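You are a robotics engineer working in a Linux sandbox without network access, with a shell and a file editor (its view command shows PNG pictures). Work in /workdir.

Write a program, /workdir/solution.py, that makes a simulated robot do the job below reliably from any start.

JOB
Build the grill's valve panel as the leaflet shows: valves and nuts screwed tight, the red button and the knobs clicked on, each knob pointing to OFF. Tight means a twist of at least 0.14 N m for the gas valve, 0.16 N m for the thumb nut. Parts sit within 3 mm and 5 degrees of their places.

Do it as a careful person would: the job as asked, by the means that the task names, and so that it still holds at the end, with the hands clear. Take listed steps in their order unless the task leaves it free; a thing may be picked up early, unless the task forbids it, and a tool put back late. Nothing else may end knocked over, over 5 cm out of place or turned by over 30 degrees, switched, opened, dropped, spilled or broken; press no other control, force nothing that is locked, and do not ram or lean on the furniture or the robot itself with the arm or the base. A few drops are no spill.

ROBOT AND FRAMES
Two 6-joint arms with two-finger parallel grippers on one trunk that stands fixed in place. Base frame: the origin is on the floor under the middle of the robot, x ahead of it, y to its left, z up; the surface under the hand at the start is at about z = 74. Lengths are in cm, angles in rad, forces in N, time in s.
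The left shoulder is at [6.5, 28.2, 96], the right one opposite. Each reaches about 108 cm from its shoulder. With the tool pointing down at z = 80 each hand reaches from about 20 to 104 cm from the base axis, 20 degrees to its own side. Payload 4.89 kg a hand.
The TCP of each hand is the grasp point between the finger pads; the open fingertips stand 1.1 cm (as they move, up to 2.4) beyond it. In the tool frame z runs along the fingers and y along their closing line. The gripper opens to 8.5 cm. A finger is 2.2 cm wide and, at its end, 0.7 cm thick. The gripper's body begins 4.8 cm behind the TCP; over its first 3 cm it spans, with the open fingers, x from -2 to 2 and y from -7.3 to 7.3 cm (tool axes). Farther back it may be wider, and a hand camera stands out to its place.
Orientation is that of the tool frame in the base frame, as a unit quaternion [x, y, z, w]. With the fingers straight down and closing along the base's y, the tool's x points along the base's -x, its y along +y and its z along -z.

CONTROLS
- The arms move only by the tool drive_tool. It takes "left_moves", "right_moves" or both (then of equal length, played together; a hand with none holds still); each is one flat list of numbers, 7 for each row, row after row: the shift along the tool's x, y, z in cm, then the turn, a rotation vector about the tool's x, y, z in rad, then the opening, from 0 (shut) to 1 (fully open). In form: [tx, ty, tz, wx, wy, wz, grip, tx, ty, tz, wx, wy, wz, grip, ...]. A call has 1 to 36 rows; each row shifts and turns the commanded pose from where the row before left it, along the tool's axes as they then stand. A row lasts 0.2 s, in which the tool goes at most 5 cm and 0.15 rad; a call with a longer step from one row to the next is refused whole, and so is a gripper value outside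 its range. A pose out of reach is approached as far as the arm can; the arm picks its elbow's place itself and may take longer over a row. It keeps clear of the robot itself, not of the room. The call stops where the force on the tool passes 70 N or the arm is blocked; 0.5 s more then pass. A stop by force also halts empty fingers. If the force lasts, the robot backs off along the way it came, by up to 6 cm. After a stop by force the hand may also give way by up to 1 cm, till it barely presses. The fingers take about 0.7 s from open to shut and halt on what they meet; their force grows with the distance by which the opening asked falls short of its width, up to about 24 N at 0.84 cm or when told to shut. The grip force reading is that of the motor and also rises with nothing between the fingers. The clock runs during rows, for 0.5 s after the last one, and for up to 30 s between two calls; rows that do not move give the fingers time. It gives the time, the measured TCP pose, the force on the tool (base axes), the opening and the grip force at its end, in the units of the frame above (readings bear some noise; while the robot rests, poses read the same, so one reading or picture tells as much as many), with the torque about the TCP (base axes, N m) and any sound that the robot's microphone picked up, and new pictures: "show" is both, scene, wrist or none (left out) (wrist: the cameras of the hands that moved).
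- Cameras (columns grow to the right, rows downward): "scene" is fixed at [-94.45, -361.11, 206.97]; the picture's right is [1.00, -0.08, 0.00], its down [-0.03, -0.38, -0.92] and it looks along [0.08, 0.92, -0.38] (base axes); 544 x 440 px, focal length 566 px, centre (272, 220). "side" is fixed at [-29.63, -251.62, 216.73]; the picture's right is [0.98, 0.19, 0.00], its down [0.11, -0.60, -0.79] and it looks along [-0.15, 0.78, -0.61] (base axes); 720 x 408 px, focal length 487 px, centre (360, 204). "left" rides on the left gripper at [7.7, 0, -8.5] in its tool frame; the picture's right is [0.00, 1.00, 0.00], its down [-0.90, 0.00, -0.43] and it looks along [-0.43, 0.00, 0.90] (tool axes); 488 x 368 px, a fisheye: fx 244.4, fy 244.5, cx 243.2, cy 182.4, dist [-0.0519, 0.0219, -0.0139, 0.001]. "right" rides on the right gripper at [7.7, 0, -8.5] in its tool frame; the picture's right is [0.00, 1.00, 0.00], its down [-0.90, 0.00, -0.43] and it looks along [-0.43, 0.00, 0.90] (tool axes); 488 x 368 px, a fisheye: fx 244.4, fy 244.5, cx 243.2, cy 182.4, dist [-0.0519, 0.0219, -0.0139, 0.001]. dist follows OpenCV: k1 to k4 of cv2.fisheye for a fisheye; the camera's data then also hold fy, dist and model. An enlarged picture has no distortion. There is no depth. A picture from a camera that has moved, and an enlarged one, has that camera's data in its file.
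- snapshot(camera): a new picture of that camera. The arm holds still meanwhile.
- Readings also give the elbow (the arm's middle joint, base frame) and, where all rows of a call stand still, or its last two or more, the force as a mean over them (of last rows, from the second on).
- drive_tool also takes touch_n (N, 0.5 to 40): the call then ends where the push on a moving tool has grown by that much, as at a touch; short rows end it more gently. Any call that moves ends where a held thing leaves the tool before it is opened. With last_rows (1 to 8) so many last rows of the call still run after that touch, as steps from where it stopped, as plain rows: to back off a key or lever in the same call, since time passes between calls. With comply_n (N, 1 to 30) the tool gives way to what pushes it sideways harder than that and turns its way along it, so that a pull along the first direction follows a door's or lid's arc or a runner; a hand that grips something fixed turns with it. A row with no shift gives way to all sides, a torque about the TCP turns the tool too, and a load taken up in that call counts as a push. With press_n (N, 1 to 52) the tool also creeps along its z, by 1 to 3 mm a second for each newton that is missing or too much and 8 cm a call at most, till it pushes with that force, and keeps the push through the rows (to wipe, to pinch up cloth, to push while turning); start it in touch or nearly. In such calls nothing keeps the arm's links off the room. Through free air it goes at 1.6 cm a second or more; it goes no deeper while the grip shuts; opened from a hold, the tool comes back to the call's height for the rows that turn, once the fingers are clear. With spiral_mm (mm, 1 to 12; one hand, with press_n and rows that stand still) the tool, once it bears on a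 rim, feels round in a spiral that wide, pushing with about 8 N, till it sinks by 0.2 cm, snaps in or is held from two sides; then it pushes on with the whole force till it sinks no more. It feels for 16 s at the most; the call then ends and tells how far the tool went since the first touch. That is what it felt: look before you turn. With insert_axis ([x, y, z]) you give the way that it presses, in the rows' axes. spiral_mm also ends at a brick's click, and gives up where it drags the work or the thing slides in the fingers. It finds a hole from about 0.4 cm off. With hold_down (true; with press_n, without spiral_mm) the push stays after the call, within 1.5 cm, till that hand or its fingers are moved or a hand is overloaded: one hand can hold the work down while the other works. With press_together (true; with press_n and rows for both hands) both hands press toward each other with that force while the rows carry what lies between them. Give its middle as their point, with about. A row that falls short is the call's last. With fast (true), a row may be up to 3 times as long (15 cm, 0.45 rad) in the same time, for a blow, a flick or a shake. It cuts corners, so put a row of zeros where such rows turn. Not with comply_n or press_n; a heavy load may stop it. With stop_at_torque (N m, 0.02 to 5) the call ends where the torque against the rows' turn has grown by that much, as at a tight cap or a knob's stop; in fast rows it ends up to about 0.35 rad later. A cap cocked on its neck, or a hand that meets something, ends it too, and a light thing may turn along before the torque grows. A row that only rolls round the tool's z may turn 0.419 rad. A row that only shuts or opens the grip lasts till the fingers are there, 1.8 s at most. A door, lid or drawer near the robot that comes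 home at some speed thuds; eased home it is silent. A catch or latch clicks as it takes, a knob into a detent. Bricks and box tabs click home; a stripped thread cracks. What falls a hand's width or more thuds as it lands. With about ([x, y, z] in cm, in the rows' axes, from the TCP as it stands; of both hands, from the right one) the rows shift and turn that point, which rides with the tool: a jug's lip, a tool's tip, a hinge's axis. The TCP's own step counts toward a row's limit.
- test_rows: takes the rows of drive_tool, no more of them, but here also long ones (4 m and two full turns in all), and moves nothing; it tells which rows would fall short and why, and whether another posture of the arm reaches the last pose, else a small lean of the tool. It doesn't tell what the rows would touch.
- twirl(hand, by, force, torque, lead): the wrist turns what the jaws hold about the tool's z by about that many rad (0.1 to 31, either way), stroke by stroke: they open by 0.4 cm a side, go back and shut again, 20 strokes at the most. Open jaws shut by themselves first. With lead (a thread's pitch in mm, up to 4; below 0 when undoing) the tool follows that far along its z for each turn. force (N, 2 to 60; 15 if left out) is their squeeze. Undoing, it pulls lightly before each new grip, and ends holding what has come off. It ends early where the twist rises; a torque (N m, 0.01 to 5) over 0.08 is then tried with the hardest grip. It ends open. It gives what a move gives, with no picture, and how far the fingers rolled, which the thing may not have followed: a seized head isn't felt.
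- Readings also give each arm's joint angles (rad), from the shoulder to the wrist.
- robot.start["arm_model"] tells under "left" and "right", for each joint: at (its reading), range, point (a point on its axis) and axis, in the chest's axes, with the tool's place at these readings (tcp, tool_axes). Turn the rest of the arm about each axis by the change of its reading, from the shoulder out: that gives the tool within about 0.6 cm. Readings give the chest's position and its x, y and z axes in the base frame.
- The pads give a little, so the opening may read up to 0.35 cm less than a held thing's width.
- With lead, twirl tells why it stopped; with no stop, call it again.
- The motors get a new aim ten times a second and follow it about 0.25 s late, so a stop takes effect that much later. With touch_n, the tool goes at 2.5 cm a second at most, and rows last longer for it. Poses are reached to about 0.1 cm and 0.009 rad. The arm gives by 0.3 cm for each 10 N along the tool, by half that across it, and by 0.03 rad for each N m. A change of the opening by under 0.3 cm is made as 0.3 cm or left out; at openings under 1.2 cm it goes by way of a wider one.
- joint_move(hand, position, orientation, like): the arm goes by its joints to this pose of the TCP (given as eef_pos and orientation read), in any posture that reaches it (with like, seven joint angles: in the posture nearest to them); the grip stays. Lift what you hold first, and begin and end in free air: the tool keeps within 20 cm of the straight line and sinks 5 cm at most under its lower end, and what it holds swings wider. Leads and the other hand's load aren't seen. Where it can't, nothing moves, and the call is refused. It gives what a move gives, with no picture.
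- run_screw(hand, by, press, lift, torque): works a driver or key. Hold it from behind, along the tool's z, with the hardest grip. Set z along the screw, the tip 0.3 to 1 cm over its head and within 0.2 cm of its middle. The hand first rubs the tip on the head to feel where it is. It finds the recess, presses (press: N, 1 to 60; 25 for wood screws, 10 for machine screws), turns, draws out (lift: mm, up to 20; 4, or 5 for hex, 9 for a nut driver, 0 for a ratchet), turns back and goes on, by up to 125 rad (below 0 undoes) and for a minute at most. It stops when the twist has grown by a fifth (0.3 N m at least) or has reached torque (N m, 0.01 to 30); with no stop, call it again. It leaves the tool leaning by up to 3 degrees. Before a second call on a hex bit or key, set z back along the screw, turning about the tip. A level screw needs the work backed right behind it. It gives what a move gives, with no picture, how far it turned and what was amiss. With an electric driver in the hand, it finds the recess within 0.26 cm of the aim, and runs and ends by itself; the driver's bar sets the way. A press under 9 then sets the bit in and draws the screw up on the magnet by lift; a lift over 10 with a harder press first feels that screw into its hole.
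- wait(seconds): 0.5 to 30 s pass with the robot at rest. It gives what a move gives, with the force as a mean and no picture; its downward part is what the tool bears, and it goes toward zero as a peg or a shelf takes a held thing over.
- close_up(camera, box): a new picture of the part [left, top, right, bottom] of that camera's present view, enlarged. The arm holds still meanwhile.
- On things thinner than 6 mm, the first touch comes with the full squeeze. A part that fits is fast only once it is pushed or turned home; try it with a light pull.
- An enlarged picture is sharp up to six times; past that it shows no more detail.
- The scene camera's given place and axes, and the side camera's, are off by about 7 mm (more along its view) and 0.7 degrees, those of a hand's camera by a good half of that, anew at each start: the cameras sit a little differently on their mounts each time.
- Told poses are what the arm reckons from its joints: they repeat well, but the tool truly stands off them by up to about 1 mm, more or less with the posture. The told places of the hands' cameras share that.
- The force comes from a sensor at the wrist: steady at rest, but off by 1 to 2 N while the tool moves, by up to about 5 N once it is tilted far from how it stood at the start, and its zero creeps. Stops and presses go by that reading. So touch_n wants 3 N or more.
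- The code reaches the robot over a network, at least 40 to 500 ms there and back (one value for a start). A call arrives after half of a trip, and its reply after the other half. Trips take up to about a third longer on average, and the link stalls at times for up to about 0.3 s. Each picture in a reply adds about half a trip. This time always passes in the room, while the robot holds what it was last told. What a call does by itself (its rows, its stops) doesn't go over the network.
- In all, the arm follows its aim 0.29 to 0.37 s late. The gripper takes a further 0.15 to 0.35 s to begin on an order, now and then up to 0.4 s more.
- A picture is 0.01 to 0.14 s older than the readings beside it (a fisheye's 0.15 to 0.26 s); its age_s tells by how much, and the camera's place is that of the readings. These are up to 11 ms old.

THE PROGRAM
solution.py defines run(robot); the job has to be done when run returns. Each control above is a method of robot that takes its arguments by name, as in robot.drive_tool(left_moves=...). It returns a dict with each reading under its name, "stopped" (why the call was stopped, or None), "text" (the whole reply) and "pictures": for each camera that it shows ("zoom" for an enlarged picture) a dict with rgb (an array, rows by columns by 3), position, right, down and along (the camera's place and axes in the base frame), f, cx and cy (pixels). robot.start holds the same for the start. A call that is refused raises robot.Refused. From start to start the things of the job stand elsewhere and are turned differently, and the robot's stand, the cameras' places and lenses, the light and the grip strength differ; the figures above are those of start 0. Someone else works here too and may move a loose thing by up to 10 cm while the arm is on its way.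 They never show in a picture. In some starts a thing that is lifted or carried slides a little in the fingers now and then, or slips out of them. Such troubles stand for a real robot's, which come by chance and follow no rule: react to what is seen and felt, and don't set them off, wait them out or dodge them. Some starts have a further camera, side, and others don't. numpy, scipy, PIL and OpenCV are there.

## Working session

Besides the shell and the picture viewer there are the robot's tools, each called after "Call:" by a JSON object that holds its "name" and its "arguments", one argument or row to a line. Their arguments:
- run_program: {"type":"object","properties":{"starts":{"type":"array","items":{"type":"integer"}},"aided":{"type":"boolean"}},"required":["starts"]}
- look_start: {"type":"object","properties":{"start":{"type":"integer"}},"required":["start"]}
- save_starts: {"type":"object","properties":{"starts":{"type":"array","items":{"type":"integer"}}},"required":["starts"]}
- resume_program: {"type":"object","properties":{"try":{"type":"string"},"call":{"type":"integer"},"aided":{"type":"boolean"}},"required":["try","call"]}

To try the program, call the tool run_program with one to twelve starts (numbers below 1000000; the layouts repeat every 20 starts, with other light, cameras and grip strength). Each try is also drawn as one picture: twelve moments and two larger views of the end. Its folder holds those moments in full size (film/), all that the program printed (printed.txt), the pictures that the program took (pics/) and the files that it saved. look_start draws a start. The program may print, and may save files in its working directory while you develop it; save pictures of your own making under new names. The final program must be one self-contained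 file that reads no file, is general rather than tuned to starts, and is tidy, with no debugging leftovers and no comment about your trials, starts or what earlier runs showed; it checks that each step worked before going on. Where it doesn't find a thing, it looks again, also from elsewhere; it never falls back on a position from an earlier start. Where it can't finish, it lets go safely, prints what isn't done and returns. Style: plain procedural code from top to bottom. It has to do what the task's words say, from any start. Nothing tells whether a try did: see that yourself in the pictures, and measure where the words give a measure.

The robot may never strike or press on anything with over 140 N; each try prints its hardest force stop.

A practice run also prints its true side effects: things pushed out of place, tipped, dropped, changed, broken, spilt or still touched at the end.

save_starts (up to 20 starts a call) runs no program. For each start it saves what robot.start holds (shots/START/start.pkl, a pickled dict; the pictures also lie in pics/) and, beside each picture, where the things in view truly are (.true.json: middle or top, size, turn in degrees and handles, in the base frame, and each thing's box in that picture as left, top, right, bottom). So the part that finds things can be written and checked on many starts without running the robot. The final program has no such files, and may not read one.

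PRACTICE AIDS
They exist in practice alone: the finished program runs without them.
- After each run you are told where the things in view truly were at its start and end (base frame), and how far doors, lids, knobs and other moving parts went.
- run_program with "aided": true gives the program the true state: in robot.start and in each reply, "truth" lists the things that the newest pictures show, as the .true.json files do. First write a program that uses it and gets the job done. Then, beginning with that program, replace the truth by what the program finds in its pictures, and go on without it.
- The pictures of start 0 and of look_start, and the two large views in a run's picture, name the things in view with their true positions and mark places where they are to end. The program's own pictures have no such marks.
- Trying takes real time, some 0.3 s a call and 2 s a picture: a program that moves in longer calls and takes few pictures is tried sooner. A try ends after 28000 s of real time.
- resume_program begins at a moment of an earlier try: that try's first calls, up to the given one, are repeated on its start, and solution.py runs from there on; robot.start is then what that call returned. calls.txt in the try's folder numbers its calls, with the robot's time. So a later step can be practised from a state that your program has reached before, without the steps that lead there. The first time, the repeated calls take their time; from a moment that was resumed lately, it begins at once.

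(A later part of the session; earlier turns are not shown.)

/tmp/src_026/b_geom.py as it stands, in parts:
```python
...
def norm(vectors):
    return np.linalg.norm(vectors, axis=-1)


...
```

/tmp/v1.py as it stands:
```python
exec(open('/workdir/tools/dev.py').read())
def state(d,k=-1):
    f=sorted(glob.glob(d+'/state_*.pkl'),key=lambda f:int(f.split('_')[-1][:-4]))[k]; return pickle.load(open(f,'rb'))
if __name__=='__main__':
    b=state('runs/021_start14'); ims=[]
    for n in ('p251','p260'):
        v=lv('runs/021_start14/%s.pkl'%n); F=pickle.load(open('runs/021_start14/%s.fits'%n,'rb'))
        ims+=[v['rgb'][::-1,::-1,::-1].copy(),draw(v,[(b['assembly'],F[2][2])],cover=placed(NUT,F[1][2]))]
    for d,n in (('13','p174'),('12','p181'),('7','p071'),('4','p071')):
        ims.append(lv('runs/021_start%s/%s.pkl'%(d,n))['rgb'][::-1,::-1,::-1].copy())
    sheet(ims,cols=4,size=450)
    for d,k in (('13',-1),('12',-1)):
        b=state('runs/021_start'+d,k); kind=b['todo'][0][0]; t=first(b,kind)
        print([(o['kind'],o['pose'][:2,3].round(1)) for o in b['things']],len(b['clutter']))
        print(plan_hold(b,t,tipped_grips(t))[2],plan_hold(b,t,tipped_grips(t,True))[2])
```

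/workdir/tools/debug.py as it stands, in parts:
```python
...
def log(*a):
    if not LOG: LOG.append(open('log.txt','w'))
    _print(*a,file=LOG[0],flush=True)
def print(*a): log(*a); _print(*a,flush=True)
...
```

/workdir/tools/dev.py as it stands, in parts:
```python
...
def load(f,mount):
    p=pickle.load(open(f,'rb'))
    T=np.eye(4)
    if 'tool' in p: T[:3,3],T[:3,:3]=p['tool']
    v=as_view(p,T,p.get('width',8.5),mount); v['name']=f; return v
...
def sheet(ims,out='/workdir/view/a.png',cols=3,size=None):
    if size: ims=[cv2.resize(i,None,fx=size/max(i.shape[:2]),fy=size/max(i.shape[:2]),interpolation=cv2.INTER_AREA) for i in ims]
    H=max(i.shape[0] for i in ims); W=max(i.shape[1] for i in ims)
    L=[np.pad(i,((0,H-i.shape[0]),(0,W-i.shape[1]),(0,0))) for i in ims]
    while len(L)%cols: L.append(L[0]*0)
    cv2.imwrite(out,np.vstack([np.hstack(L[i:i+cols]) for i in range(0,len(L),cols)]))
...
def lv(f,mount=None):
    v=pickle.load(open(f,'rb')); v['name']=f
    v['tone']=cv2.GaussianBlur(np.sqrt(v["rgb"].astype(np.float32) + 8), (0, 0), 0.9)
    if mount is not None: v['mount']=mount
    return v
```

Call:
{"name": "run_program", "arguments": {
  "starts": [41,42,43,45,46,48,49,50],
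  "aided": true
}}

```text
start 41: the program ran to its end; ended at 1726 s after 585 calls; force stops 0; side effects: none; picture: runs/026_start41/film.png
truly, at the start (base frame, cm): gas manifold middle [55.4, -1.8, 78.7], turned 98.0 degrees; sealing washer middle [51.5, 21.5, 76.2], turned -102.0 degrees; sealing washer middle [57.2, 20.3, 76.2], turned -102.0 degrees; sealing washer middle [62.9, 19.0, 76.2], turned -102.0 degrees; fascia plate middle [37.1, 12.9, 74.8], turned -93.0 degrees; gas valve middle [49.2, 39.6, 75.3], turned 32.0 degrees; gas valve middle [37.5, 34.7, 75.3], turned 11.0 degrees; gas valve middle [58.2, 40.1, 75.3], turned -16.0 degrees; thumb nut middle [35.9, -19.7, 74.7], turned 111.0 degrees; thumb nut middle [41.4, -27.6, 74.7], turned 60.0 degrees; control knob middle [64.4, -20.8, 75.2], turned 159.0 degrees; control knob middle [56.6, -31.1, 75.2], turned 87.0 degrees; control knob middle [75.4, -23.0, 75.2], turned -176.0 degrees; spark button middle [39.3, -14.0, 74.9], turned -40.0 degrees; peg board middle [57.2, 20.3, 75.3], turned -102.0 degrees; leaflet middle [80.1, 10.4, 87.3], turned -89.0 degrees
truly, at the end (base frame, cm): gas manifold middle [55.2, -1.7, 78.7], turned 97.0 degrees; fascia plate middle [41.0, 7.3, 76.6], turned -144.0 degrees; gas valve middle [54.7, 2.3, 81.4], turned -110.0 degrees; gas valve middle [56.4, -10.4, 81.4], turned -49.0 degrees; gas valve middle [55.5, -4.0, 81.4], turned -20.0 degrees; thumb nut middle [35.9, -19.7, 74.7], turned 111.0 degrees; thumb nut middle [41.4, -27.6, 74.7], turned 60.0 degrees; control knob middle [64.4, -20.8, 75.2], turned 159.0 degrees; control knob middle [56.6, -31.1, 75.2], turned 87.0 degrees; control knob middle [75.4, -23.0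, 75.2], turned -176.0 degrees; spark button middle [39.3, -14.0, 74.9], turned -40.0 degrees
Trying again: dropped the washer.
Trying again: the fingers did not get the washer.
Trying again: dropped the valve.
Trying again: dropped the plate.
Trying again: the plate is not where it should be.
Trying again: the plate is not where it should be.
Trying again: the plate is not where it should be.
Trying again: the plate is not where it should be.
Trying again: the plate is not where it should be.
Trying again: the plate is not where it should be.
Trying again: the plate is not where it should be.
Trying again: the plate is not where it should be.
Trying again: the plate is not where it should be.
Not done: plate, nut, nut, knob, knob, knob, button

start 42: the program ran to its end; ended at 1885 s after 584 calls; force stops 0; side effects: none; picture: runs/026_start42/film.png
truly, at the start (base frame, cm): gas manifold middle [51.7, -2.2, 78.7], turned -97.0 degrees; sealing washer middle [40.6, 26.0, 76.2], turned -89.0 degrees; sealing washer middle [46.4, 26.2, 76.2], turned -89.0 degrees; sealing washer middle [52.2, 26.3, 76.2], turned -89.0 degrees; fascia plate middle [32.1, 1.2, 74.8], turned -87.0 degrees; gas valve middle [30.8, 25.2, 75.3], turned -41.0 degrees; gas valve middle [45.7, 33.8, 75.3], turned -13.0 degrees; gas valve middle [53.0, 36.8, 75.3], turned -144.0 degrees; thumb nut middle [60.4, -23.3, 74.7], turned 111.0 degrees; thumb nut middle [37.3, -32.5, 74.7], turned -82.0 degrees; control knob middle [39.8, -27.0, 75.2], turned -121.0 degrees; control knob middle [51.1, -23.3, 75.2], turned -151.0 degrees; control knob middle [40.6, -14.5, 75.2], turned 180.0 degrees; spark button middle [45.9, -29.0, 74.9], turned 128.0 degrees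; leaflet middle [70.5, 2.3, 87.3], turned -92.0 degrees; peg board middle [46.4, 26.2, 75.3], turned -89.0 degrees
truly, at the end (base frame, cm): gas manifold middle [51.6, -2.1, 78.7], turned -98.0 degrees; fascia plate middle [51.7, -2.0, 81.2], turned -98.0 degrees; gas valve middle [51.1, -6.1, 81.4], turned -4.0 degrees; gas valve middle [52.8, 6.6, 81.4], turned -125.0 degrees; gas valve middle [51.9, 0.3, 81.4], turned -30.0 degrees; thumb nut middle [53.4, 11.4, 82.8], turned 76.0 degrees; thumb nut middle [49.8, -15.6, 82.8], turned -113.0 degrees; control knob middle [51.9, 0.3, 83.6], turned -98.0 degrees; control knob middle [51.1, -6.1, 83.6], turned -97.0 degrees; control knob middle [52.8, 6.6, 83.6], turned -98.0 degrees; spark button middle [50.3, -11.4, 83.3], turned -180.0 degrees; wire trivet middle [55.0, 59.3, 75.5], turned -90.0 degrees; blueberry dish middle [36.0, 59.8, 76.6], turned -90.0 degrees; dough round middle [38.0, 82.9, 75.8], turned 25.0 degrees; leaflet middle [76.4, 88.5, 87.3], turned -90.0 degrees; dough round middle [30.6, 82.9, 75.8], turned -44.0 degrees
Trying again: dropped the washer.
Trying again: the fingers met something on their way to the washer.
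Trying again: the fingers met something on their way to the washer.
Trying again: the valve slipped out of the fingers.
Trying again: the fingers met something on their way to the plate.
Trying again: dropped the knob.
The panel is built.

start 43: the program ran to its end; ended at 1564 s after 416 calls; force stops 0; side effects: none; picture: runs/026_start43/film.png
truly, at the start (base frame, cm): gas manifold middle [45.0, 9.1, 78.7], turned -98.0 degrees; sealing washer middle [42.4, 31.5, 76.2], turned -83.0 degrees; sealing washer middle [48.2, 32.3, 76.2], turned -83.0 degrees; sealing washer middle [53.9, 33.0, 76.2], turned -83.0 degrees; fascia plate middle [31.2, 15.2, 74.8], turned 85.0 degrees; gas valve middle [62.3, 46.3, 75.3], turned -8.0 degrees; gas valve middle [41.6, 41.5, 75.3], turned 111.0 degrees; gas valve middle [56.3, 24.3, 75.3], turned 175.0 degrees; thumb nut middle [43.2, -16.2, 74.7], turned 113.0 degrees; thumb nut middle [54.9, -21.7, 74.7], turned -17.0 degrees; control knob middle [33.1, -20.0, 75.2], turned 163.0 degrees; control knob middle [46.7, -22.2, 75.2], turned 5.0 degrees; control knob middle [47.2, -10.3, 75.2], turned -106.0 degrees; spark button middle [57.5, 4.5, 74.9], turned -13.0 degrees; leaflet middle [75.9, 6.1, 87.3], turned -107.0 degrees; peg board middle [48.2, 32.3, 75.3], turned -83.0 degrees
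truly, at the end (base frame, cm): gas manifold middle [44.7, 9.2, 78.7], turned -102.0 degrees; fascia plate middle [44.8, 9.2, 81.2], turned -102.0 degrees; gas valve middle [46.6, 17.8, 81.4], turned 18.0 degrees; gas valve middle [45.2, 11.5, 81.4], turned 140.0 degrees; gas valve middle [43.9, 5.3, 81.4], turned -72.0 degrees; thumb nut middle [41.9, -4.1, 82.8], turned 68.0 degrees; thumb nut middle [47.6, 22.5, 82.8], turned -56.0 degrees; control knob middle [43.9, 5.3, 83.6], turned -103.0 degrees; control knob middle [45.2, 11.5, 83.6], turned -101.0 degrees; control knob middle [46.6, 17.8, 83.6], turned -102.0 degrees; spark button middle [42.7, 0.0, 83.3], turned 40.0 degrees; wire trivet middle [55.0, 69.3, 75.5], turned -90.0 degrees; blueberry dish middle [36.0, 69.8, 76.6], turned -90.0 degrees; peg board middle [48.2, 32.3, 75.3], turned -83.0 degrees
Trying again: dropped the plate.
The panel is built.

start 45: the program ran to its end; ended at 2394 s after 665 calls; force stops 0; side effects: none; picture: runs/026_start45/film.png
truly, at the start (base frame, cm): gas manifold middle [56.3, 4.2, 78.7], turned -76.0 degrees; sealing washer middle [37.8, 27.3, 76.2], turned -92.0 degrees; sealing washer middle [43.6, 27.1, 76.2], turned -92.0 degrees; sealing washer middle [49.4, 26.9, 76.2], turned -92.0 degrees; fascia plate middle [38.7, 6.4, 74.8], turned -80.0 degrees; gas valve middle [59.7, 42.0, 75.3], turned 68.0 degrees; gas valve middle [39.2, 34.5, 75.3], turned 35.0 degrees; gas valve middle [56.4, 34.3, 75.3], turned 78.0 degrees; thumb nut middle [39.8, -30.2, 74.7], turned -12.0 degrees; thumb nut middle [70.7, -18.7, 74.7], turned 61.0 degrees; control knob middle [43.6, -22.8, 75.2], turned 129.0 degrees; control knob middle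 [43.2, -14.9, 75.2], turned 174.0 degrees; control knob middle [37.6, -20.0, 75.2], turned 87.0 degrees; spark button middle [51.3, -25.6, 74.9], turned 74.0 degrees; wire trivet middle [60.0, 64.3, 75.5], turned -90.0 degrees; peg board middle [43.6, 27.1, 75.3], turned -92.0 degrees
truly, at the end (base frame, cm): gas manifold middle [55.8, 4.6, 78.7], turned -85.0 degrees; fascia plate middle [55.9, 4.5, 81.2], turned -85.0 degrees; thumb nut middle [54.6, 18.1, 82.8], turned -38.0 degrees; thumb nut middle [57.1, -9.0, 82.8], turned 56.0 degrees; control knob middle [55.6, 6.9, 83.6], turned -84.0 degrees; control knob middle [55.0, 13.3, 83.6], turned -85.0 degrees; control knob middle [56.2, 0.6, 83.6], turned -85.0 degrees; spark button middle [56.7, -4.8, 83.3], turned -2.0 degrees; wire trivet middle [60.0, 64.3, 75.5], turned -90.0 degrees; blueberry dish middle [41.0, 64.8, 76.6], turned -90.0 degrees; dough round middle [43.0, 87.9, 75.8], turned 25.0 degrees
Trying again: dropped the nut.
Trying again: dropped the nut.
Trying again: no nut is to be seen.
Trying again: the nut is not where it should be.
Trying again: dropped the knob.
Trying again: dropped the button.
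The panel is built.

start 46: the program ran to its end; ended at 2144 s after 594 calls; force stops 0; side effects: none; picture: runs/026_start46/film.png
truly, at the start (base frame, cm): gas manifold middle [46.2, 4.4, 78.7], turned -100.0 degrees; sealing washer middle [35.7, 26.5, 76.2], turned -90.0 degrees; sealing washer middle [41.5, 26.5, 76.2], turned -90.0 degrees; sealing washer middle [47.3, 26.5, 76.2], turned -90.0 degrees; fascia plate middle [31.4, 6.5, 74.8], turned 99.0 degrees; gas valve middle [27.6, 32.5, 75.3], turned 21.0 degrees; gas valve middle [53.9, 28.0, 75.3], turned -115.0 degrees; gas valve middle [33.4, 42.9, 75.3], turned 37.0 degrees; thumb nut middle [33.0, -23.8, 74.7], turned -44.0 degrees; thumb nut middle [66.3, -22.2, 74.7], turned -107.0 degrees; control knob middle [25.1, -26.4, 75.2], turned 36.0 degrees; control knob middle [30.2, -17.8, 75.2], turned 161.0 degrees; control knob middle [39.1, -25.1, 75.2], turned 59.0 degrees; spark button middle [44.9, -14.5, 74.9], turned -134.0 degrees; leaflet middle [70.0, 5.1, 87.3], turned -83.0 degrees; peg board middle [41.5, 26.5, 75.3], turned -90.0 degrees
truly, at the end (base frame, cm): gas manifold middle [45.9, 4.5, 78.7], turned -104.0 degrees; sealing washer middle [46.4, 6.9, 78.8], turned -44.0 degrees; sealing washer middle [47.9, 13.0, 78.8], turned -44.0 degrees; sealing washer middle [44.9, 0.6, 78.8], turned -110.0 degrees; fascia plate middle [45.9, 4.5, 81.2], turned -104.0 degrees; gas valve middle [48.0, 13.1, 81.4], turned -13.0 degrees; gas valve middle [46.4, 6.9, 81.4], turned 21.0 degrees; gas valve middle [44.9, 0.6, 81.4], turned 49.0 degrees; thumb nut middle [49.1, 17.7, 82.8], turned -102.0 degrees; thumb nut middle [42.6, -8.7, 82.8], turned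 -166.0 degrees; control knob middle [48.0, 13.1, 83.6], turned -104.0 degrees; control knob middle [46.4, 6.9, 83.6], turned -104.0 degrees; control knob middle [44.9, 0.6, 83.6], turned -102.0 degrees; spark button middle [43.6, -4.6, 83.3], turned -2.0 degrees; wire trivet middle [50.0, 64.3, 75.5], turned -90.0 degrees; blueberry dish middle [31.0, 64.8, 76.6], turned -90.0 degrees
Trying again: dropped the washer.
Trying again: the valve slipped out of the fingers.
Trying again: dropped the valve.
Trying again: dropped the valve.
Trying again: dropped the button.
The panel is built.

start 48: the program ran to its end; ended at 1936 s after 569 calls; force stops 0; side effects: none; picture: runs/026_start48/film.png
truly, at the start (base frame, cm): gas manifold middle [56.7, 0.1, 78.7], turned 100.0 degrees; sealing washer middle [51.5, 25.2, 76.2], turned -87.0 degrees; sealing washer middle [57.3, 25.6, 76.2], turned -87.0 degrees; sealing washer middle [63.1, 25.9, 76.2], turned -87.0 degrees; fascia plate middle [40.3, -0.1, 74.8], turned -90.0 degrees; gas valve middle [38.6, 25.5, 75.3], turned 65.0 degrees; gas valve middle [57.3, 33.5, 75.3], turned -59.0 degrees; gas valve middle [55.1, 40.4, 75.3], turned 9.0 degrees; thumb nut middle [43.6, -34.1, 74.7], turned 160.0 degrees; thumb nut middle [60.4, -19.4, 74.7], turned 92.0 degrees; control knob middle [71.3, -32.8, 75.2], turned 164.0 degrees; control knob middle [48.3, -23.2, 75.2], turned 45.0 degrees; control knob middle [64.4, -24.8, 75.2], turned 27.0 degrees; spark button middle [68.9, 6.0, 74.9], turned 133.0 degrees; peg board middle [57.3, 25.6, 75.3], turned -87.0 degrees; leaflet middle [84.2, -2.7, 87.3], turned -90.0 degrees
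truly, at the end (base frame, cm): gas manifold middle [56.6, 0.3, 78.7], turned 99.0 degrees; fascia plate middle [56.6, 0.3, 81.2], turned 99.0 degrees; gas valve middle [55.9, 4.3, 81.4], turned 73.0 degrees; thumb nut middle [58.7, -13.1, 82.8], turned 143.0 degrees; thumb nut middle [54.5, 13.7, 82.8], turned -11.0 degrees; control knob middle [56.9, -2.1, 83.6], turned 99.0 degrees; control knob middle [57.9, -8.4, 83.6], turned 95.0 degrees; control knob middle [55.9, 4.3, 83.6], turned 99.0 degrees; spark button middle [55.1, 9.6, 83.3], turned 85.0 degrees; blueberry dish middle [46.0, 59.8, 76.6], turned -90.0 degrees; wire trivet middle [65.0, 59.3, 75.5], turned -90.0 degrees; dough round middle [48.0, 82.9, 75.8], turned 25.0 degrees; dough round middle [40.6, 82.9, 75.8], turned -44.0 degrees; dough round middle [48.0, 90.5, 75.8], turned 2.0 degrees
Trying again: dropped the valve.
Trying again: the valve slipped out of the fingers.
Trying again: dropped the valve.
Trying again: dropped the nut.
Trying again: dropped the knob.
The panel is built.

start 49: the program ran to its end; ended at 2579 s after 805 calls; force stops 0; side effects: none; picture: runs/026_start49/film.png
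truly, at the start (base frame, cm): gas manifold middle [50.4, -11.3, 78.7], turned 106.0 degrees; sealing washer middle [43.7, 14.1, 76.2], turned -115.0 degrees; sealing washer middle [49.0, 11.6, 76.2], turned -115.0 degrees; sealing washer middle [54.2, 9.1, 76.2], turned -115.0 degrees; fascia plate middle [30.9, 2.2, 74.8], turned -83.0 degrees; gas valve middle [60.3, 22.1, 75.3], turned -133.0 degrees; gas valve middle [44.5, 32.1, 75.3], turned 111.0 degrees; gas valve middle [55.0, 31.5, 75.3], turned -50.0 degrees; thumb nut middle [34.5, -38.8, 74.7], turned -76.0 degrees; thumb nut middle [65.0, -30.2, 74.7], turned 52.0 degrees; control knob middle [50.6, -34.5, 75.2], turned 72.0 degrees; control knob middle [53.5, -42.1, 75.2], turned 5.0 degrees; control knob middle [34.8, -20.9, 75.2], turned -173.0 degrees; spark button middle [57.6, -32.6, 74.9], turned -127.0 degrees; peg board middle [49.0, 11.6, 75.3], turned -115.0 degrees; leaflet middle [75.8, -5.2, 87.3], turned -87.0 degrees
truly, at the end (base frame, cm): gas manifold middle [50.3, -11.1, 78.7], turned 102.0 degrees; fascia plate middle [50.3, -11.0, 81.2], turned 102.0 degrees; gas valve middle [49.5, -7.2, 81.4], turned -165.0 degrees; gas valve middle [50.8, -13.4, 81.4], turned -134.0 degrees; gas valve middle [52.2, -19.7, 81.4], turned -45.0 degrees; thumb nut middle [53.2, -24.4, 82.8], turned -89.0 degrees; thumb nut middle [47.4, 2.2, 82.8], turned 25.0 degrees; control knob middle [50.8, -13.4, 83.6], turned 102.0 degrees; control knob middle [52.2, -19.7, 83.6], turned 103.0 degrees; control knob middle [49.5, -7.2, 83.6], turned 102.0 degrees; spark button middle [48.3, -1.9, 83.3], turned -46.0 degrees; wire trivet middle [55.0, 49.3, 75.5], turned -90.0 degrees; blueberry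 dish middle [36.0, 49.8, 76.6], turned -90.0 degrees; dough round middle [38.0, 72.9, 75.8], turned 25.0 degrees; leaflet middle [73.8, 82.8, 87.3], turned -95.0 degrees; dough round middle [38.0, 80.5, 75.8], turned 2.0 degrees
Trying again: dropped the valve.
Trying again: no valve is to be seen.
Trying again: dropped the nut.
Trying again: dropped the nut.
Trying again: dropped the nut.
Trying again: no nut is to be seen.
Trying again: the nut is not where it should be.
Trying again: dropped the button.
Trying again: dropped the button.
The panel is built.

start 50: the program ran to its end; ended at 1077 s after 479 calls; force stops 1, the hardest at 70 N; side effects: none; picture: runs/026_start50/film.png
truly, at the start (base frame, cm): gas manifold middle [41.8, -2.4, 78.7], turned -86.0 degrees; sealing washer middle [34.4, 22.2, 76.2], turned -102.0 degrees; sealing washer middle [40.1, 21.0, 76.2], turned -102.0 degrees; sealing washer middle [45.8, 19.7, 76.2], turned -102.0 degrees; fascia plate middle [29.7, -8.0, 74.8], turned -84.0 degrees; gas valve middle [60.0, 24.5, 75.3], turned -36.0 degrees; gas valve middle [26.9, 11.9, 75.3], turned -91.0 degrees; gas valve middle [25.5, 20.1, 75.3], turned -18.0 degrees; thumb nut middle [46.0, -37.4, 74.7], turned -72.0 degrees; thumb nut middle [64.1, -39.1, 74.7], turned 149.0 degrees; control knob middle [53.8, -22.6, 75.2], turned -96.0 degrees; control knob middle [58.5, -34.4, 75.2], turned -14.0 degrees; control knob middle [26.8, -27.7, 75.2], turned -30.0 degrees; spark button middle [34.1, -37.5, 74.9], turned 178.0 degrees; leaflet middle [69.2, -3.1, 87.3], turned -88.0 degrees; peg board middle [40.1, 21.0, 75.3], turned -102.0 degrees
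truly, at the end (base frame, cm): gas manifold middle [41.8, -2.4, 78.7], turned -86.0 degrees; sealing washer middle [41.6, 0.0, 78.8], turned -104.0 degrees; sealing washer middle [41.2, 6.4, 78.8], turned 164.0 degrees; sealing washer middle [44.8, 2.5, 75.1], turned -124.0 degrees; fascia plate middle [29.7, -8.0, 74.8], turned -84.0 degrees; gas valve middle [60.0, 24.5, 75.3], turned -36.0 degrees; gas valve middle [26.9, 11.9, 75.3], turned -91.0 degrees; gas valve middle [25.5, 20.1, 75.3], turned -18.0 degrees; thumb nut middle [46.0, -37.4, 74.7], turned -72.0 degrees; thumb nut middle [64.1, -39.1, 74.7], turned 149.0 degrees; control knob middle [53.8, -22.6, 75.2], turned -96.0 degrees; control knob middle [58.5, -34.4, 75.2], turned -14.0 degrees; control knob middle [26.8, -27.7, 75.2], turned -30.0 degrees; spark button middle [34.1, -37.5, 74.9], turned 178.0 degrees; wire trivet middle [50.0, 54.3, 75.5], turned -90.0 degrees; blueberry dish middle [31.0, 54.8, 76.6], turned -90.0 degrees
Trying again: dropped the washer.
Trying again: dropped the washer.
Trying again: the fingers did not get the washer.
Trying again: no washer is to be seen.
Trying again: no washer is to be seen.
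Trying again: no washer is to be seen.
Trying again: no washer is to be seen.
Trying again: no washer is to be seen.
Trying again: no washer is to be seen.
Trying again: no washer is to be seen.
Trying again: no washer is to be seen.
Trying again: no washer is to be seen.
Trying again: no washer is to be seen.
Not done: washer, valve, valve, valve, plate, nut, nut, knob, knob, knob, button
```

```bash
cd /workdir; python tools/stats.py 026; sed -n '/== mount knob -8.8/,/== mount knob -2.4/p' runs/026_start48/log.txt | grep -v 'fit \(assembly\|stem\)' | tail -32| cut -c1-190
```

```text
washer 23 gap [-0.13  0.08  0.27] xy max 0.11 z [-0.07 -0.01  0.07] tilt max 0.9 
valve 21 gap [0.51 0.55 0.63] xy max 0.03 z [-0.11 -0.05  0.02] tilt max 0.2 
plate 6 gap [-0.08 -0.03 -0.01] xy max 0.10 z [-0.07 -0.04 -0.01] tilt max 0.8 yaw max 0.2
nut 12 gap [0.4  0.55 0.64] xy max 0.18 z [-0.09 -0.01  0.11] tilt max 1.1 
knob 18 gap [-0.1   0.11  0.45] xy max 0.11 z [-0.06  0.03  0.13] tilt max 0.5 yaw max 4.1
button 6 gap [-0.07 -0.03  0.04] xy max 0.05 z [-0.05 -0.01  0.05] tilt max 0.2 
stud [0.39 0.58 0.8 ]; screw [0.35 0.41 0.7 ]; pin [0.34 0.41 0.68]; stem [0.27 0.38 0.7 ]; washer [0.65 0.71 0.79]; nut [0.32 0.45 0.79]; button [0.32 0.36 0.74]; 
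start42 washer [-0.02 -0.05  0.36] t0; start43 valve [-0.28  0.21 -0.02] t57; start45 nut [0. 0. 0.] t148; start46 valve [ 0.03 -0.01  0.03] t107; start46 valve [ 0.03 -0.03 -0.06] t107; start46 button [-0.11  0.08 -0.35] t0; start49 nut [-0.09  0.1   0.1 ] t16
   #447 t 1646.9 l [ 52.8   58.98 106.08] y0.1 t0.3 F [ 0.5 -2.4  1.1] T [0.33 0.07 0.01] w 4.63
   #448 t 1651.5 r [ 48.12 -23.36  83.52] y0.2 t0.3 F [ 1.1 -1.1  0.1] T [0.15 0.15 0.04] w 6.03
   fit knob p137 0.81 [ 48.28 -23.21  74.1 ] y-2.0 t0.0 moved [0.06 0.14 0.09] [ 0.  0. -2.]
   fit knob p137 0.84 [ 48.28 -23.22  74.12] y45.6 t0.0 moved [-0.01 -0.    0.02] [ 0.   0.  -0.5]
   #450 t 1653.3 r [ 48.14 -23.25  83.49] y0.7 t0.3 F [ 0.9 -1.1  0. ] T [0.16 0.12 0.02] w 4.44
   #451 t 1654.3 r [ 48.31 -23.26  83.61] y0.7 t0.3 F [ 0.4 -1.6  0. ] T [0.23 0.04 0.03] w 4.44
   #452 t 1658.0 r [ 48.32 -23.22  77.26] y0.7 t0.3 F [ 0.6 -1.4  0. ] T [0.2  0.08 0.03] w 4.44
   #453 t 1660.1 r [ 48.32 -23.21  77.28] y0.7 t0.3 F [ 1.1 -0.9  0.4] T [0.15 0.15 0.04] w 2.95
   #454 t 1661.8 r [ 48.28 -23.19  80.19] y0.7 t0.1 F [ 1.  -0.9 -0.7] T [0.15 0.15 0.01] w 2.95
   #455 t 1665.3 r [58.67 -7.4  89.05] y53.9 t0.3 F [ 1.2 -1.2 -0.3] T [0.18 0.17 0.02] w 2.95
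   fit knob p138 0.85 [58.66 -7.41 85.8 ] y98.7 t0.1 moved [ 0.02  0.03 -0.09] [-0.2 -0.1 -0.1]
   fit knob p138 0.85 [58.66 -7.41 85.8 ] y98.6 t0.2 moved [-0.  0. -0.] [ 0.   0.  -0.3]
>> hold knob right [-0.02 -0.01 -3.25] y44.7 t0.3 slid [-0.03  0.    0.09]
   #457 t 1667.7 r [57.93 -8.47 87.61] y54.7 t0.2 F [ 1.4 -1.4  0.1] T [0.22 0.2  0.03] w 2.95
   #458 t 1672.0 r [57.92 -8.43 85.83] y54.7 t0.3 F [ 1.2 -1.4  1.1] T [0.23 0.15 0.04] w 2.95 stopped in row 18 (right hand): TOUCH; 
   #459 t 1674.1 r [57.94 -8.41 85.82] y54.7 t0.3 F [ 0.3 -1.7  7.2] T [0.17 0.19 0.04] w 2.95
>> gap knob 0.06
   fit knob p139 0.83 [57.94 -8.43 82.61] y99.7 t0.2 moved [ 0.   -0.01  0.04] [-0.2  0.   0.3]
   fit knob p139 0.83 [57.94 -8.42 82.61] y99.5 t0.0 moved [-0.  0.  0.] [ 0.  -0.   0.2]
>> hold knob right [-0.03 -0.01 -3.21] y44.8 t0.3 slid [ 0.   -0.   -0.04]
   #461 t 1676.6 r [57.96 -8.4  85.81] y54.7 t0.3 F [-0.5 -2.1 11.5] T [0.16 0.26 0.04] w 2.95
   #462 t 1678.7 r [57.95 -8.39 85.37] y54.9 t0.6 F [-4.6 -1.7 24.4] T [0.15 0.33 0.12] w 2.95 heard: snap
   #463 t 1680.0 r [57.94 -8.4  85.37] y55.0 t0.6 F [-0.7  0.6  8.9] T [0.11 0.31 0.07] w 2.95
   #464 t 1682.2 r [57.94 -8.39 85.37] y55.0 t0.6 F [ 1.6 -0.7  0.2] T [0.11 0.22 0.05] w 4.05
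   #465 t 1684.1 r [57.93 -8.46 88.97] y55.0 t0.6 F [ 1.  -0.8 -0.4] T [0.12 0.14 0.02] w 4.05
   #466 t 1685.6 r [57.93 -8.32 89.38] y55.0 t0.6 F [ 1.4 -0.9 -0.5] T [0.14 0.19 0.02] w 4.05
   fit knob p140 0.81 [57.91 -8.42 82.5 ] y96.3 t0.2 moved [-0.04 -0.02  0.33] [-0.2  0.4 -3.6]
   fit knob p140 0.81 [57.9  -8.43 82.51] y96.2 t0.2 moved [-0.   -0.    0.01] [ 0.  -0.  -0.1]
>> manifold True [-0.21 -0.03  0.06] 0.9
>> seat knob [ 0.02 -0.11 -0.06] y-4.1 t0.2
== state 10_469 call 469
== mount knob -2.4 01:54:55
```

```bash
cd /workdir; grep -B12 -A6 'passed 70\|70 N\|force on the tool pass' runs/026_start50/log.txt | cut -c1-260 | head -50; grep '>> \(examine\|dropped\)' runs/026_start50/log.txt | cut -c1-200 | head -40
```

```text
   #151 t 354.6 l [33.57 15.02 78.51] y-89.2 t0.2 F [-0.3  0.   0.5] T [-0.01 -0.05  0.01] w 2.27
   fit washer p062 0.84 [33.57 14.33 75.98] y0.7 t2.6 moved [ 0.02 -0.09 -0.01] [ 2.6 -0.1  0. ]
   fit washer p062 0.78 [33.57 14.24 75.87] y0.7 t0.0 moved [ 0.   -0.09 -0.1 ] [0. 0. 0.]
>> hold washer left [ 0.77 -0.01 -2.64] y89.9 t0.2 slid [-0.18  0.02  0.11]
   #153 t 355.8 l [33.54 15.16 77.48] y-89.2 t0.2 F [-0.3 -0.6  0.3] T [ 0.09 -0.03  0.02] w 2.27
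   #154 t 357.9 l [33.58 15.13 76.41] y-89.2 t0.2 F [-0.5 -0.5  0.3] T [ 0.06 -0.08  0.01] w 2.27 stopped in row 8 (left hand): TOUCH; 
   #155 t 359.6 l [33.58 15.13 76.41] y-89.2 t0.2 F [-0.5 -0.4  0. ] T [ 0.06 -0.07  0.01] w 3.35
   #156 t 361.2 l [33.55 15.13 82.41] y-89.2 t0.2 F [-0.1 -0.5 -0.5] T [ 0.07 -0.02 -0.01] w 3.35
   #157 t 365.6 l [33.57 14.43 83.01] y0.5 t0.2 F [-0.4 -0.3  0.1] T [ 0.05 -0.07  0.01] w 5.29
   fit washer p063 0.80 [33.55 14.45 73.99] y0.6 t0.0 moved [-0.03  0.1  -0.01] [ 0. -0. -0.]
   #159 t 367.5 l [33.57 14.43 83.01] y0.5 t0.2 F [-0.4 -0.5  0.2] T [ 0.07 -0.07  0.01] w 3.67
   #160 t 371.0 l [33.59 14.44 76.54] y0.5 t0.2 F [-0.2 -0.2  0.3] T [ 0.02 -0.03  0.01] w 3.67
   #161 t 372.9 l [33.66 14.4  76.79] y0.3 t0.4 F [-1.1  0.3  5.4] T [ 0.01 -0.07  0.02] w 0.0 stops so far: 1, the hardest at 70 N stopped in row 3 (left hand): the force on the tool passed its limit at 70 N (the readings are from after the stop); the command
Trying again: the fingers did not get the washer.
   #162 t 375.0 l [33.65 14.4  76.83] y0.3 t0.3 F [-0.6  0.1  1.3] T [-0.02 -0.07  0.01] w 1.08 stops so far: 1, the hardest at 70 N
   #163 t 377.5 l [ 33.6   14.42 105.82] y0.3 t0.3 F [-0.3  0.1 -0.1] T [-0.01 -0.04  0.02] w 1.08 stops so far: 1, the hardest at 70 N
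   #164 t 378.6 r [ 52.99 -59.08 105.98] y-0.2 t0.2 F [-0.5 -0.1 -0.2] T [-0.01 -0.09 -0.02] w 8.53 stops so far: 1, the hardest at 70 N
   #165 t 382.9 l [ 65.41  39.97 105.89] y-74.7 t0.1 F [-0.6 -0.5  0.2] T [ 0.06 -0.09  0.  ] w 8.53 stops so far: 1, the hardest at 70 N
   #167 t 385.8 l [ 65.45  13.93 105.91] y-74.6 t0.1 F [-0.1 -0.1  0. ] T [ 0.01 -0.02  0.01] w 8.53 stops so far: 1, the hardest at 70 N
   #169 t 389.2 l [ 43.46  13.9  105.91] y0.1 t0.2 F [-0.2 -0.3 -0.3] T [ 0.05 -0.03  0.  ] w 8.53 stops so far: 1, the hardest at 70 N
   #171 t 392.0 l [ 43.38  39.89 105.92] y0.0 t0.2 F [-0.3 -0.3  0.1] T [ 0.05 -0.06  0.02] w 8.53 stops so far: 1, the hardest at 70 N
   #173 t 394.6 l [ 52.98  58.99 105.94] y0.0 t0.2 F [-0.6 -0.7  0.2] T [ 0.1 -0.1  0. ] w 8.53 stops so far: 1, the hardest at 70 N
   #174 t 397.8 r [ 65.4  -39.95 105.97] y74.6 t0.2 F [-0.3 -0.5  0.1] T [ 0.03 -0.05 -0.01] w 8.53 stops so far: 1, the hardest at 70 N
   #176 t 400.8 r [ 65.41 -13.98 105.9 ] y74.5 t0.2 F [-0.4 -0.3 -0.2] T [ 0.04 -0.07  0.  ] w 8.53 stops so far: 1, the hardest at 70 N
   #178 t 404.2 r [ 43.45 -13.92 105.97] y0.1 t0.3 F [-0.2  0.  -0.1] T [ 0.   -0.03 -0.01] w 8.53 stops so far: 1, the hardest at 70 N
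   #180 t 407.0 r [ 43.43 -39.93 106.05] y0.1 t0.3 F [-0.3  0.3 -0.1] T [-0.05 -0.05  0.01] w 8.53 stops so far: 1, the hardest at 70 N
   manifold [41.82 -2.48 73.95] y-85.4 t0.0 0.68 0.77
   plate [29.8  -8.16 73.87] y-83.8 t0.0 0.80 0.88
   leaflet [63.61 -3.3  73.96] y92.9 t0.0 0.70 0.96
   board [40.17 20.82 73.81] y168.0 t0.0 0.82 0.95
   washer [34.43 21.95 75.94] y0.3 t0.0 0.73 0.91
   washer [33.68 13.15 75.98] y-0.2 t0.0 0.52 0.71
   valve [61.98 23.02 75.14] y145.1 t90.0 0.75 0.91
   valve [27.98 19.05 75.2 ] y161.9 t90.0 0.76 0.90
   valve [26.9   9.14 75.37] y91.0 t90.0 0.76 0.88
   button [ 34.22 -37.59  74.01] y1.0 t0.0 0.81 0.89
   knob [ 26.88 -27.94  73.93] y0.0 t0.0 0.84 0.84
   knob [ 58.51 -34.53  73.89] y1.2 t0.0 0.84 0.83
   knob [ 53.94 -22.66  73.93] y-0.3 t0.0 0.84 0.82
   nut [ 46.   -37.6   73.94] y0.3 t0.0 0.87 0.94
   nut [ 64.07 -39.21  73.88] y0.1 t0.0 0.81 0.88
   #182 t 420.5 r [ 52.95 -58.99 106.03] y0.1 t0.4 F [-0.3  0.5  0.2] T [-0.08 -0.05  0.  ] w 8.53 stops so far: 1, the hardest at 70 N
   #183 t 424.7 l [34.54 21.83 84.77] y-74.3 t0.3 F [-0.7 -0.6  0.8] T [ 0.09 -0.1   0.  ] w 8.53 stops so far: 1, the hardest at 70 N
   #185 t 428.4 l [34.55 21.82 84.77] y0.1 t0.3 F [-0.5 -0.6  0.3] T [ 0.07 -0.08  0.01] w 8.53 stops so far: 1, the hardest at 70 N
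   #187 t 432.0 l [34.56 21.84 84.76] y74.5 t0.2 F [-0.3 -0.2 -0.6] T [ 0.02 -0.06  0.  ] w 8.53 stops so far: 1, the hardest at 70 N
>> examine washer [34.5 21.9 75.8] -> (array([34.5, 22.1, 76.1]), 0) truth [([34.4, 22.2, 76.2], 0)]
   #189 t 440.2 l [33.62 13.16 82.96] y-74.3 t0.1 F [-0.6  0.2 -0.2] T [-0.05 -0.07  0.01] w 8.53 stops so far: 1, the hardest at 70 N
   #191 t 443.9 l [33.63 13.16 82.97] y0.2 t0.3 F [-0.5 -0.1  0.1] T [ 0.01 -0.07  0.  ] w 8.53 stops so far: 1, the hardest at 70 N
   #193 t 447.6 l [33.67 13.16 84.06] y74.2 t0.2 F [-1.  -0.1  0.1] T [ 0.02 -0.14  0.  ] w 8.53 stops so far: 1, the hardest at 70 N
>> examine washer [33.6 13.2 74. ] -> (array([33.6, 13.2, 74.1]), 0) truth [([33.6, 13.3, 74.2], 0)]
>> dropped washer row 10 of 14 [41.87  5.32 81.72] y-55.8 t0.0
>> examine washer [40.2 20.7 76. ] -> (array([40.1, 20.9, 76.1]), 0) truth [([40.1, 21.0, 76.2], 0)]
>> examine washer [34.5 22.2 76. ] -> (array([34.5, 22.1, 76.2]), 0) truth [([34.4, 22.2, 76.2], 0)]
>> examine washer [ 34.2 -37.5  74. ] -> None truth []
>> dropped washer row 5 of 17 [41.3  10.84 86.15] y-55.3 t0.0
>> examine washer [34.5 22.2 76. ] -> (array([34.5, 22.1, 76.1]), 0) truth [([34.4, 22.2, 76.2], 0)]
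>> examine washer [40.8 13.8 74. ] -> (array([40.9, 13.4, 74.1]), 0) truth [([40.8, 13.6, 74.2], 0)]
>> examine washer [ 34.2 -37.8  74. ] -> None truth []
>> examine washer [34.5 21.9 75.8] -> (array([34.5, 22.1, 76.1]), 0) truth [([34.4, 22.2, 76.2], 0)]
>> examine washer [33.6 13.2 74. ] -> (array([33.6, 13.2, 74.1]), 0) truth [([33.6, 13.3, 74.2], 0)]
>> examine washer [ 34.2 -37.5  74. ] -> None truth []
>> examine washer [ 34.2 -37.8  74. ] -> None truth []
>> examine washer [ 34.2 -37.8  74. ] -> None truth []
>> examine washer [ 34.2 -37.5  74. ] -> None truth []
>> examine washer [ 34.2 -37.8  74. ] -> None truth []
>> examine washer [ 34.2 -37.5  74. ] -> None truth []
>> examine washer [ 34.2 -37.5  74. ] -> None truth []
>> examine washer [ 34.2 -37.8  74. ] -> None truth []
>> examine washer [ 34.2 -37.5  74. ] -> None truth []
>> examine washer [ 34.2 -37.5  74. ] -> None truth []
>> examine washer [45.   2.4 74. ] -> None truth [([44.8, 2.5, 75.1], 90)]
```

```bash
cd /workdir; cat > /tmp/kn3.py <<'EOF'
import re,glob,numpy as np
rows=[]
for f in sorted(glob.glob('/workdir/runs/0[12]*/log.txt')):
    L=open(f).read().split('\n'); V={}; cur=None; hold=None; snapped=False
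    for i,l in enumerate(L):
        if m:=re.match(r'== mount (\w+) (\S+)',l): cur=(m[1],m[2]); snapped=False
        if 'snap' in l: snapped=True
        if m:=re.match(r'>> hold knob (\w+) \[(.*?)\] y(\S+)',l): hold=(float(m[3]),m[2])
        if m:=re.match(r'>> seat (\w+) \[(.*)\] y(\S+) t(\S+)',l):
            if m[1]=='valve': V[cur[1]]=float(m[3])
            if m[1]=='knob' and cur[1] in V and snapped: rows.append((f.split('/')[-2],cur[1],V[cur[1]],float(m[3]),hold))
import collections
G=collections.defaultdict(list)
for r in rows: G[int(round(r[4][0]/15)*15+180)%360-180].append(r[3])
for k in sorted(G): print(k,G[k])
print([r for r in rows if abs(r[3])>1.5])
EOF
python /tmp/kn3.py
cat > /tmp/v2.py <<'EOF'
exec(open('/tmp/v1.py').read().split("if __name__")[0])
ims=[]
d='runs/026_start50'
V=[(f,pickle.load(open(f,'rb'))) for f in sorted(glob.glob(d+'/p*.pkl'))]
Z=[f for f,v in V if v['dist'] is None and norm(v['tool'][:2,3]-(45,2.4))<0.5]
print(Z)
for f in Z[-3:]: ims.append(lv(f)['rgb'][::-1,::-1,::-1].copy())
d='runs/026_start41'
V=[(f,pickle.load(open(f,'rb'))) for f in sorted(glob.glob(d+'/p*.pkl'))]
for f,v in V[-2:]: ims.append(v['rgb'][::-1,::-1,::-1].copy())
ims.append(V[-3][1]['rgb'][::-1,::-1,::-1].copy())
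sheet(ims,cols=3,size=560)
EOF
python /tmp/v2.py; grep '>> dropped plate' -A30 runs/026_start41/log.txt | grep -v '^   #' | cut -c1-150; tail -14 runs/026_start41/log.txt | cut -c1-150
```

```text
-180 [0.8, -0.2, 0.9, 1.1, -0.1, -0.4, -0.6, 0.2]
-165 [-0.5, -1.0, -0.8]
-135 [-0.6, -0.3, -0.3, -0.3]
-120 [-0.8, -0.4, -0.3, -0.6]
-105 [-0.4]
-90 [0.1, -0.0, 0.3, -0.1, 0.1, -0.3]
-75 [0.1, -0.3, 0.0]
-60 [0.7, 0.3]
-45 [4.6]
-30 [0.8, 0.5, 1.0, 0.7, 0.7]
-15 [0.4, 0.8, 1.1, 0.9]
0 [1.6, 0.4, 1.4, 0.7]
30 [0.4, 0.4, 0.4, 0.2, 0.4, 0.2, 0.1]
45 [-0.2, -0.2, -0.5, -0.1, -4.1]
60 [0.2, 0.4, 1.8]
75 [0.0, 0.1, 0.1, 0.2]
90 [0.3, 0.2]
105 [-0.1]
120 [0.0, -0.1]
135 [1.2, 0.5]
150 [0.0, -0.7, -0.1, -0.1, -0.8]
165 [0.2, -0.2, 0.2, -0.1, -0.3, 0.4, -0.5, 0.3, 0.0, -1.0, -0.0, 0.1, 0.2]
[('017_start3', '-8.8', -88.3, 1.6, (-0.9, '-0.01  0.04 -3.14')), ('021_start4', '-2.4', -117.5, 4.6, (-45.5, '-0.05  0.05 -3.17')), ('026_start46', '4.0', 32.7, 1.8, (61.1, ' 0.01 -0.04 -2.99')), ('026_start48', '-8.8', 119.9, -4.1, (44.8, '-0.03 -0.01 -3.21'))]
['runs/026_start50/p190.pkl', 'runs/026_start50/p191.pkl', 'runs/026_start50/p192.pkl']
>> dropped plate row 7 of 28 [40.81  6.61 86.06] y-162.2 t0.2
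Trying again: dropped the plate.
   manifold [55.2  -1.63 74.15] y97.5 t0.0 0.71 0.52
   plate [41.25  7.12 74.07] y-144.2 t0.0 0.52 0.37
   leaflet [74.57 10.36 74.08] y90.9 t0.0 0.86 0.92
   board [57.15 20.16 73.92] y167.5 t0.0 0.87 0.96
   button [ 39.26 -13.93  74.  ] y0.4 t0.0 0.80 0.91
   knob [ 64.36 -20.69  73.97] y0.3 t0.0 0.81 0.79
   knob [ 56.6  -31.05  73.92] y1.1 t0.0 0.79 0.78
   knob [ 75.4  -22.93  73.96] y1.7 t0.0 0.80 0.77
   nut [ 41.41 -27.47  73.99] y0.6 t0.0 0.85 0.96
   nut [ 35.87 -19.6   74.01] y-0.0 t0.0 0.86 0.95
== state 06_375 call 375
== mount plate 0 01:49:22
   fit plate p120 0.37 [41.19  7.39 73.29] y-144.1 t3.0 moved [-0.06  0.27 -0.77] [2.8 1.  0.1]
   fit plate p120 0.34 [41.25  7.32 73.47] y35.7 t1.6 moved [ 0.01  0.2  -0.6 ] [ 0.9 -1.2 -0.1]
   nut [ 41.42 -27.44  74.01] y-0.2 t0.0 0.87 0.96
   nut [ 35.86 -19.58  74.03] y0.1 t0.0 0.87 0.95
== state 06_577 call 577
== mount plate 0 01:53:53
   #578 t 1711.6 l [-19.22  84.97 105.82] y100.4 t0.2 F [-0.5 -0.7 -0.2] T [ 0.11 -0.09  0.03] w 8.51
   #579 t 1712.8 l [-19.11  85.21 105.97] y100.3 t0.1 F [-1.4  0.3  0.3] T [-0.03 -0.21  0.03] w 8.51
   #580 t 1716.9 r [41.25  7.16 86.24] y35.7 t0.2 F [-0.9  1.   0.9] T [-0.14 -0.14  0.02] w 8.51
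   fit plate p200 0.39 [41.42  7.31 73.36] y-144.1 t6.2 moved [ 0.13  0.13 -0.66] [-4.9 -3.7  0.1]
   fit plate p200 0.34 [41.28  7.25 73.47] y35.8 t3.4 moved [-0.02  0.07 -0.55] [-1.8 -2.9 -0.1]
Trying again: the plate is not where it should be.
   #583 t 1719.0 l [-19.1   85.21 105.98] y100.3 t0.1 F [-0.8 -0.1  0. ] T [ 0.04 -0.13  0.02] w 8.51
   #584 t 1721.3 r [ 41.23   7.25 106.  ] y35.7 t0.2 F [-0.6  1.1  0.4] T [-0.16 -0.09 -0.01] w 8.51
   #585 t 1726.3 r [ 53.11 -58.95 106.1 ] y0.1 t0.3 F [-0.8  1.2  0. ] T [-0.17 -0.1   0.  ] w 8.51
Not done: plate, nut, nut, knob, knob, knob, button
```

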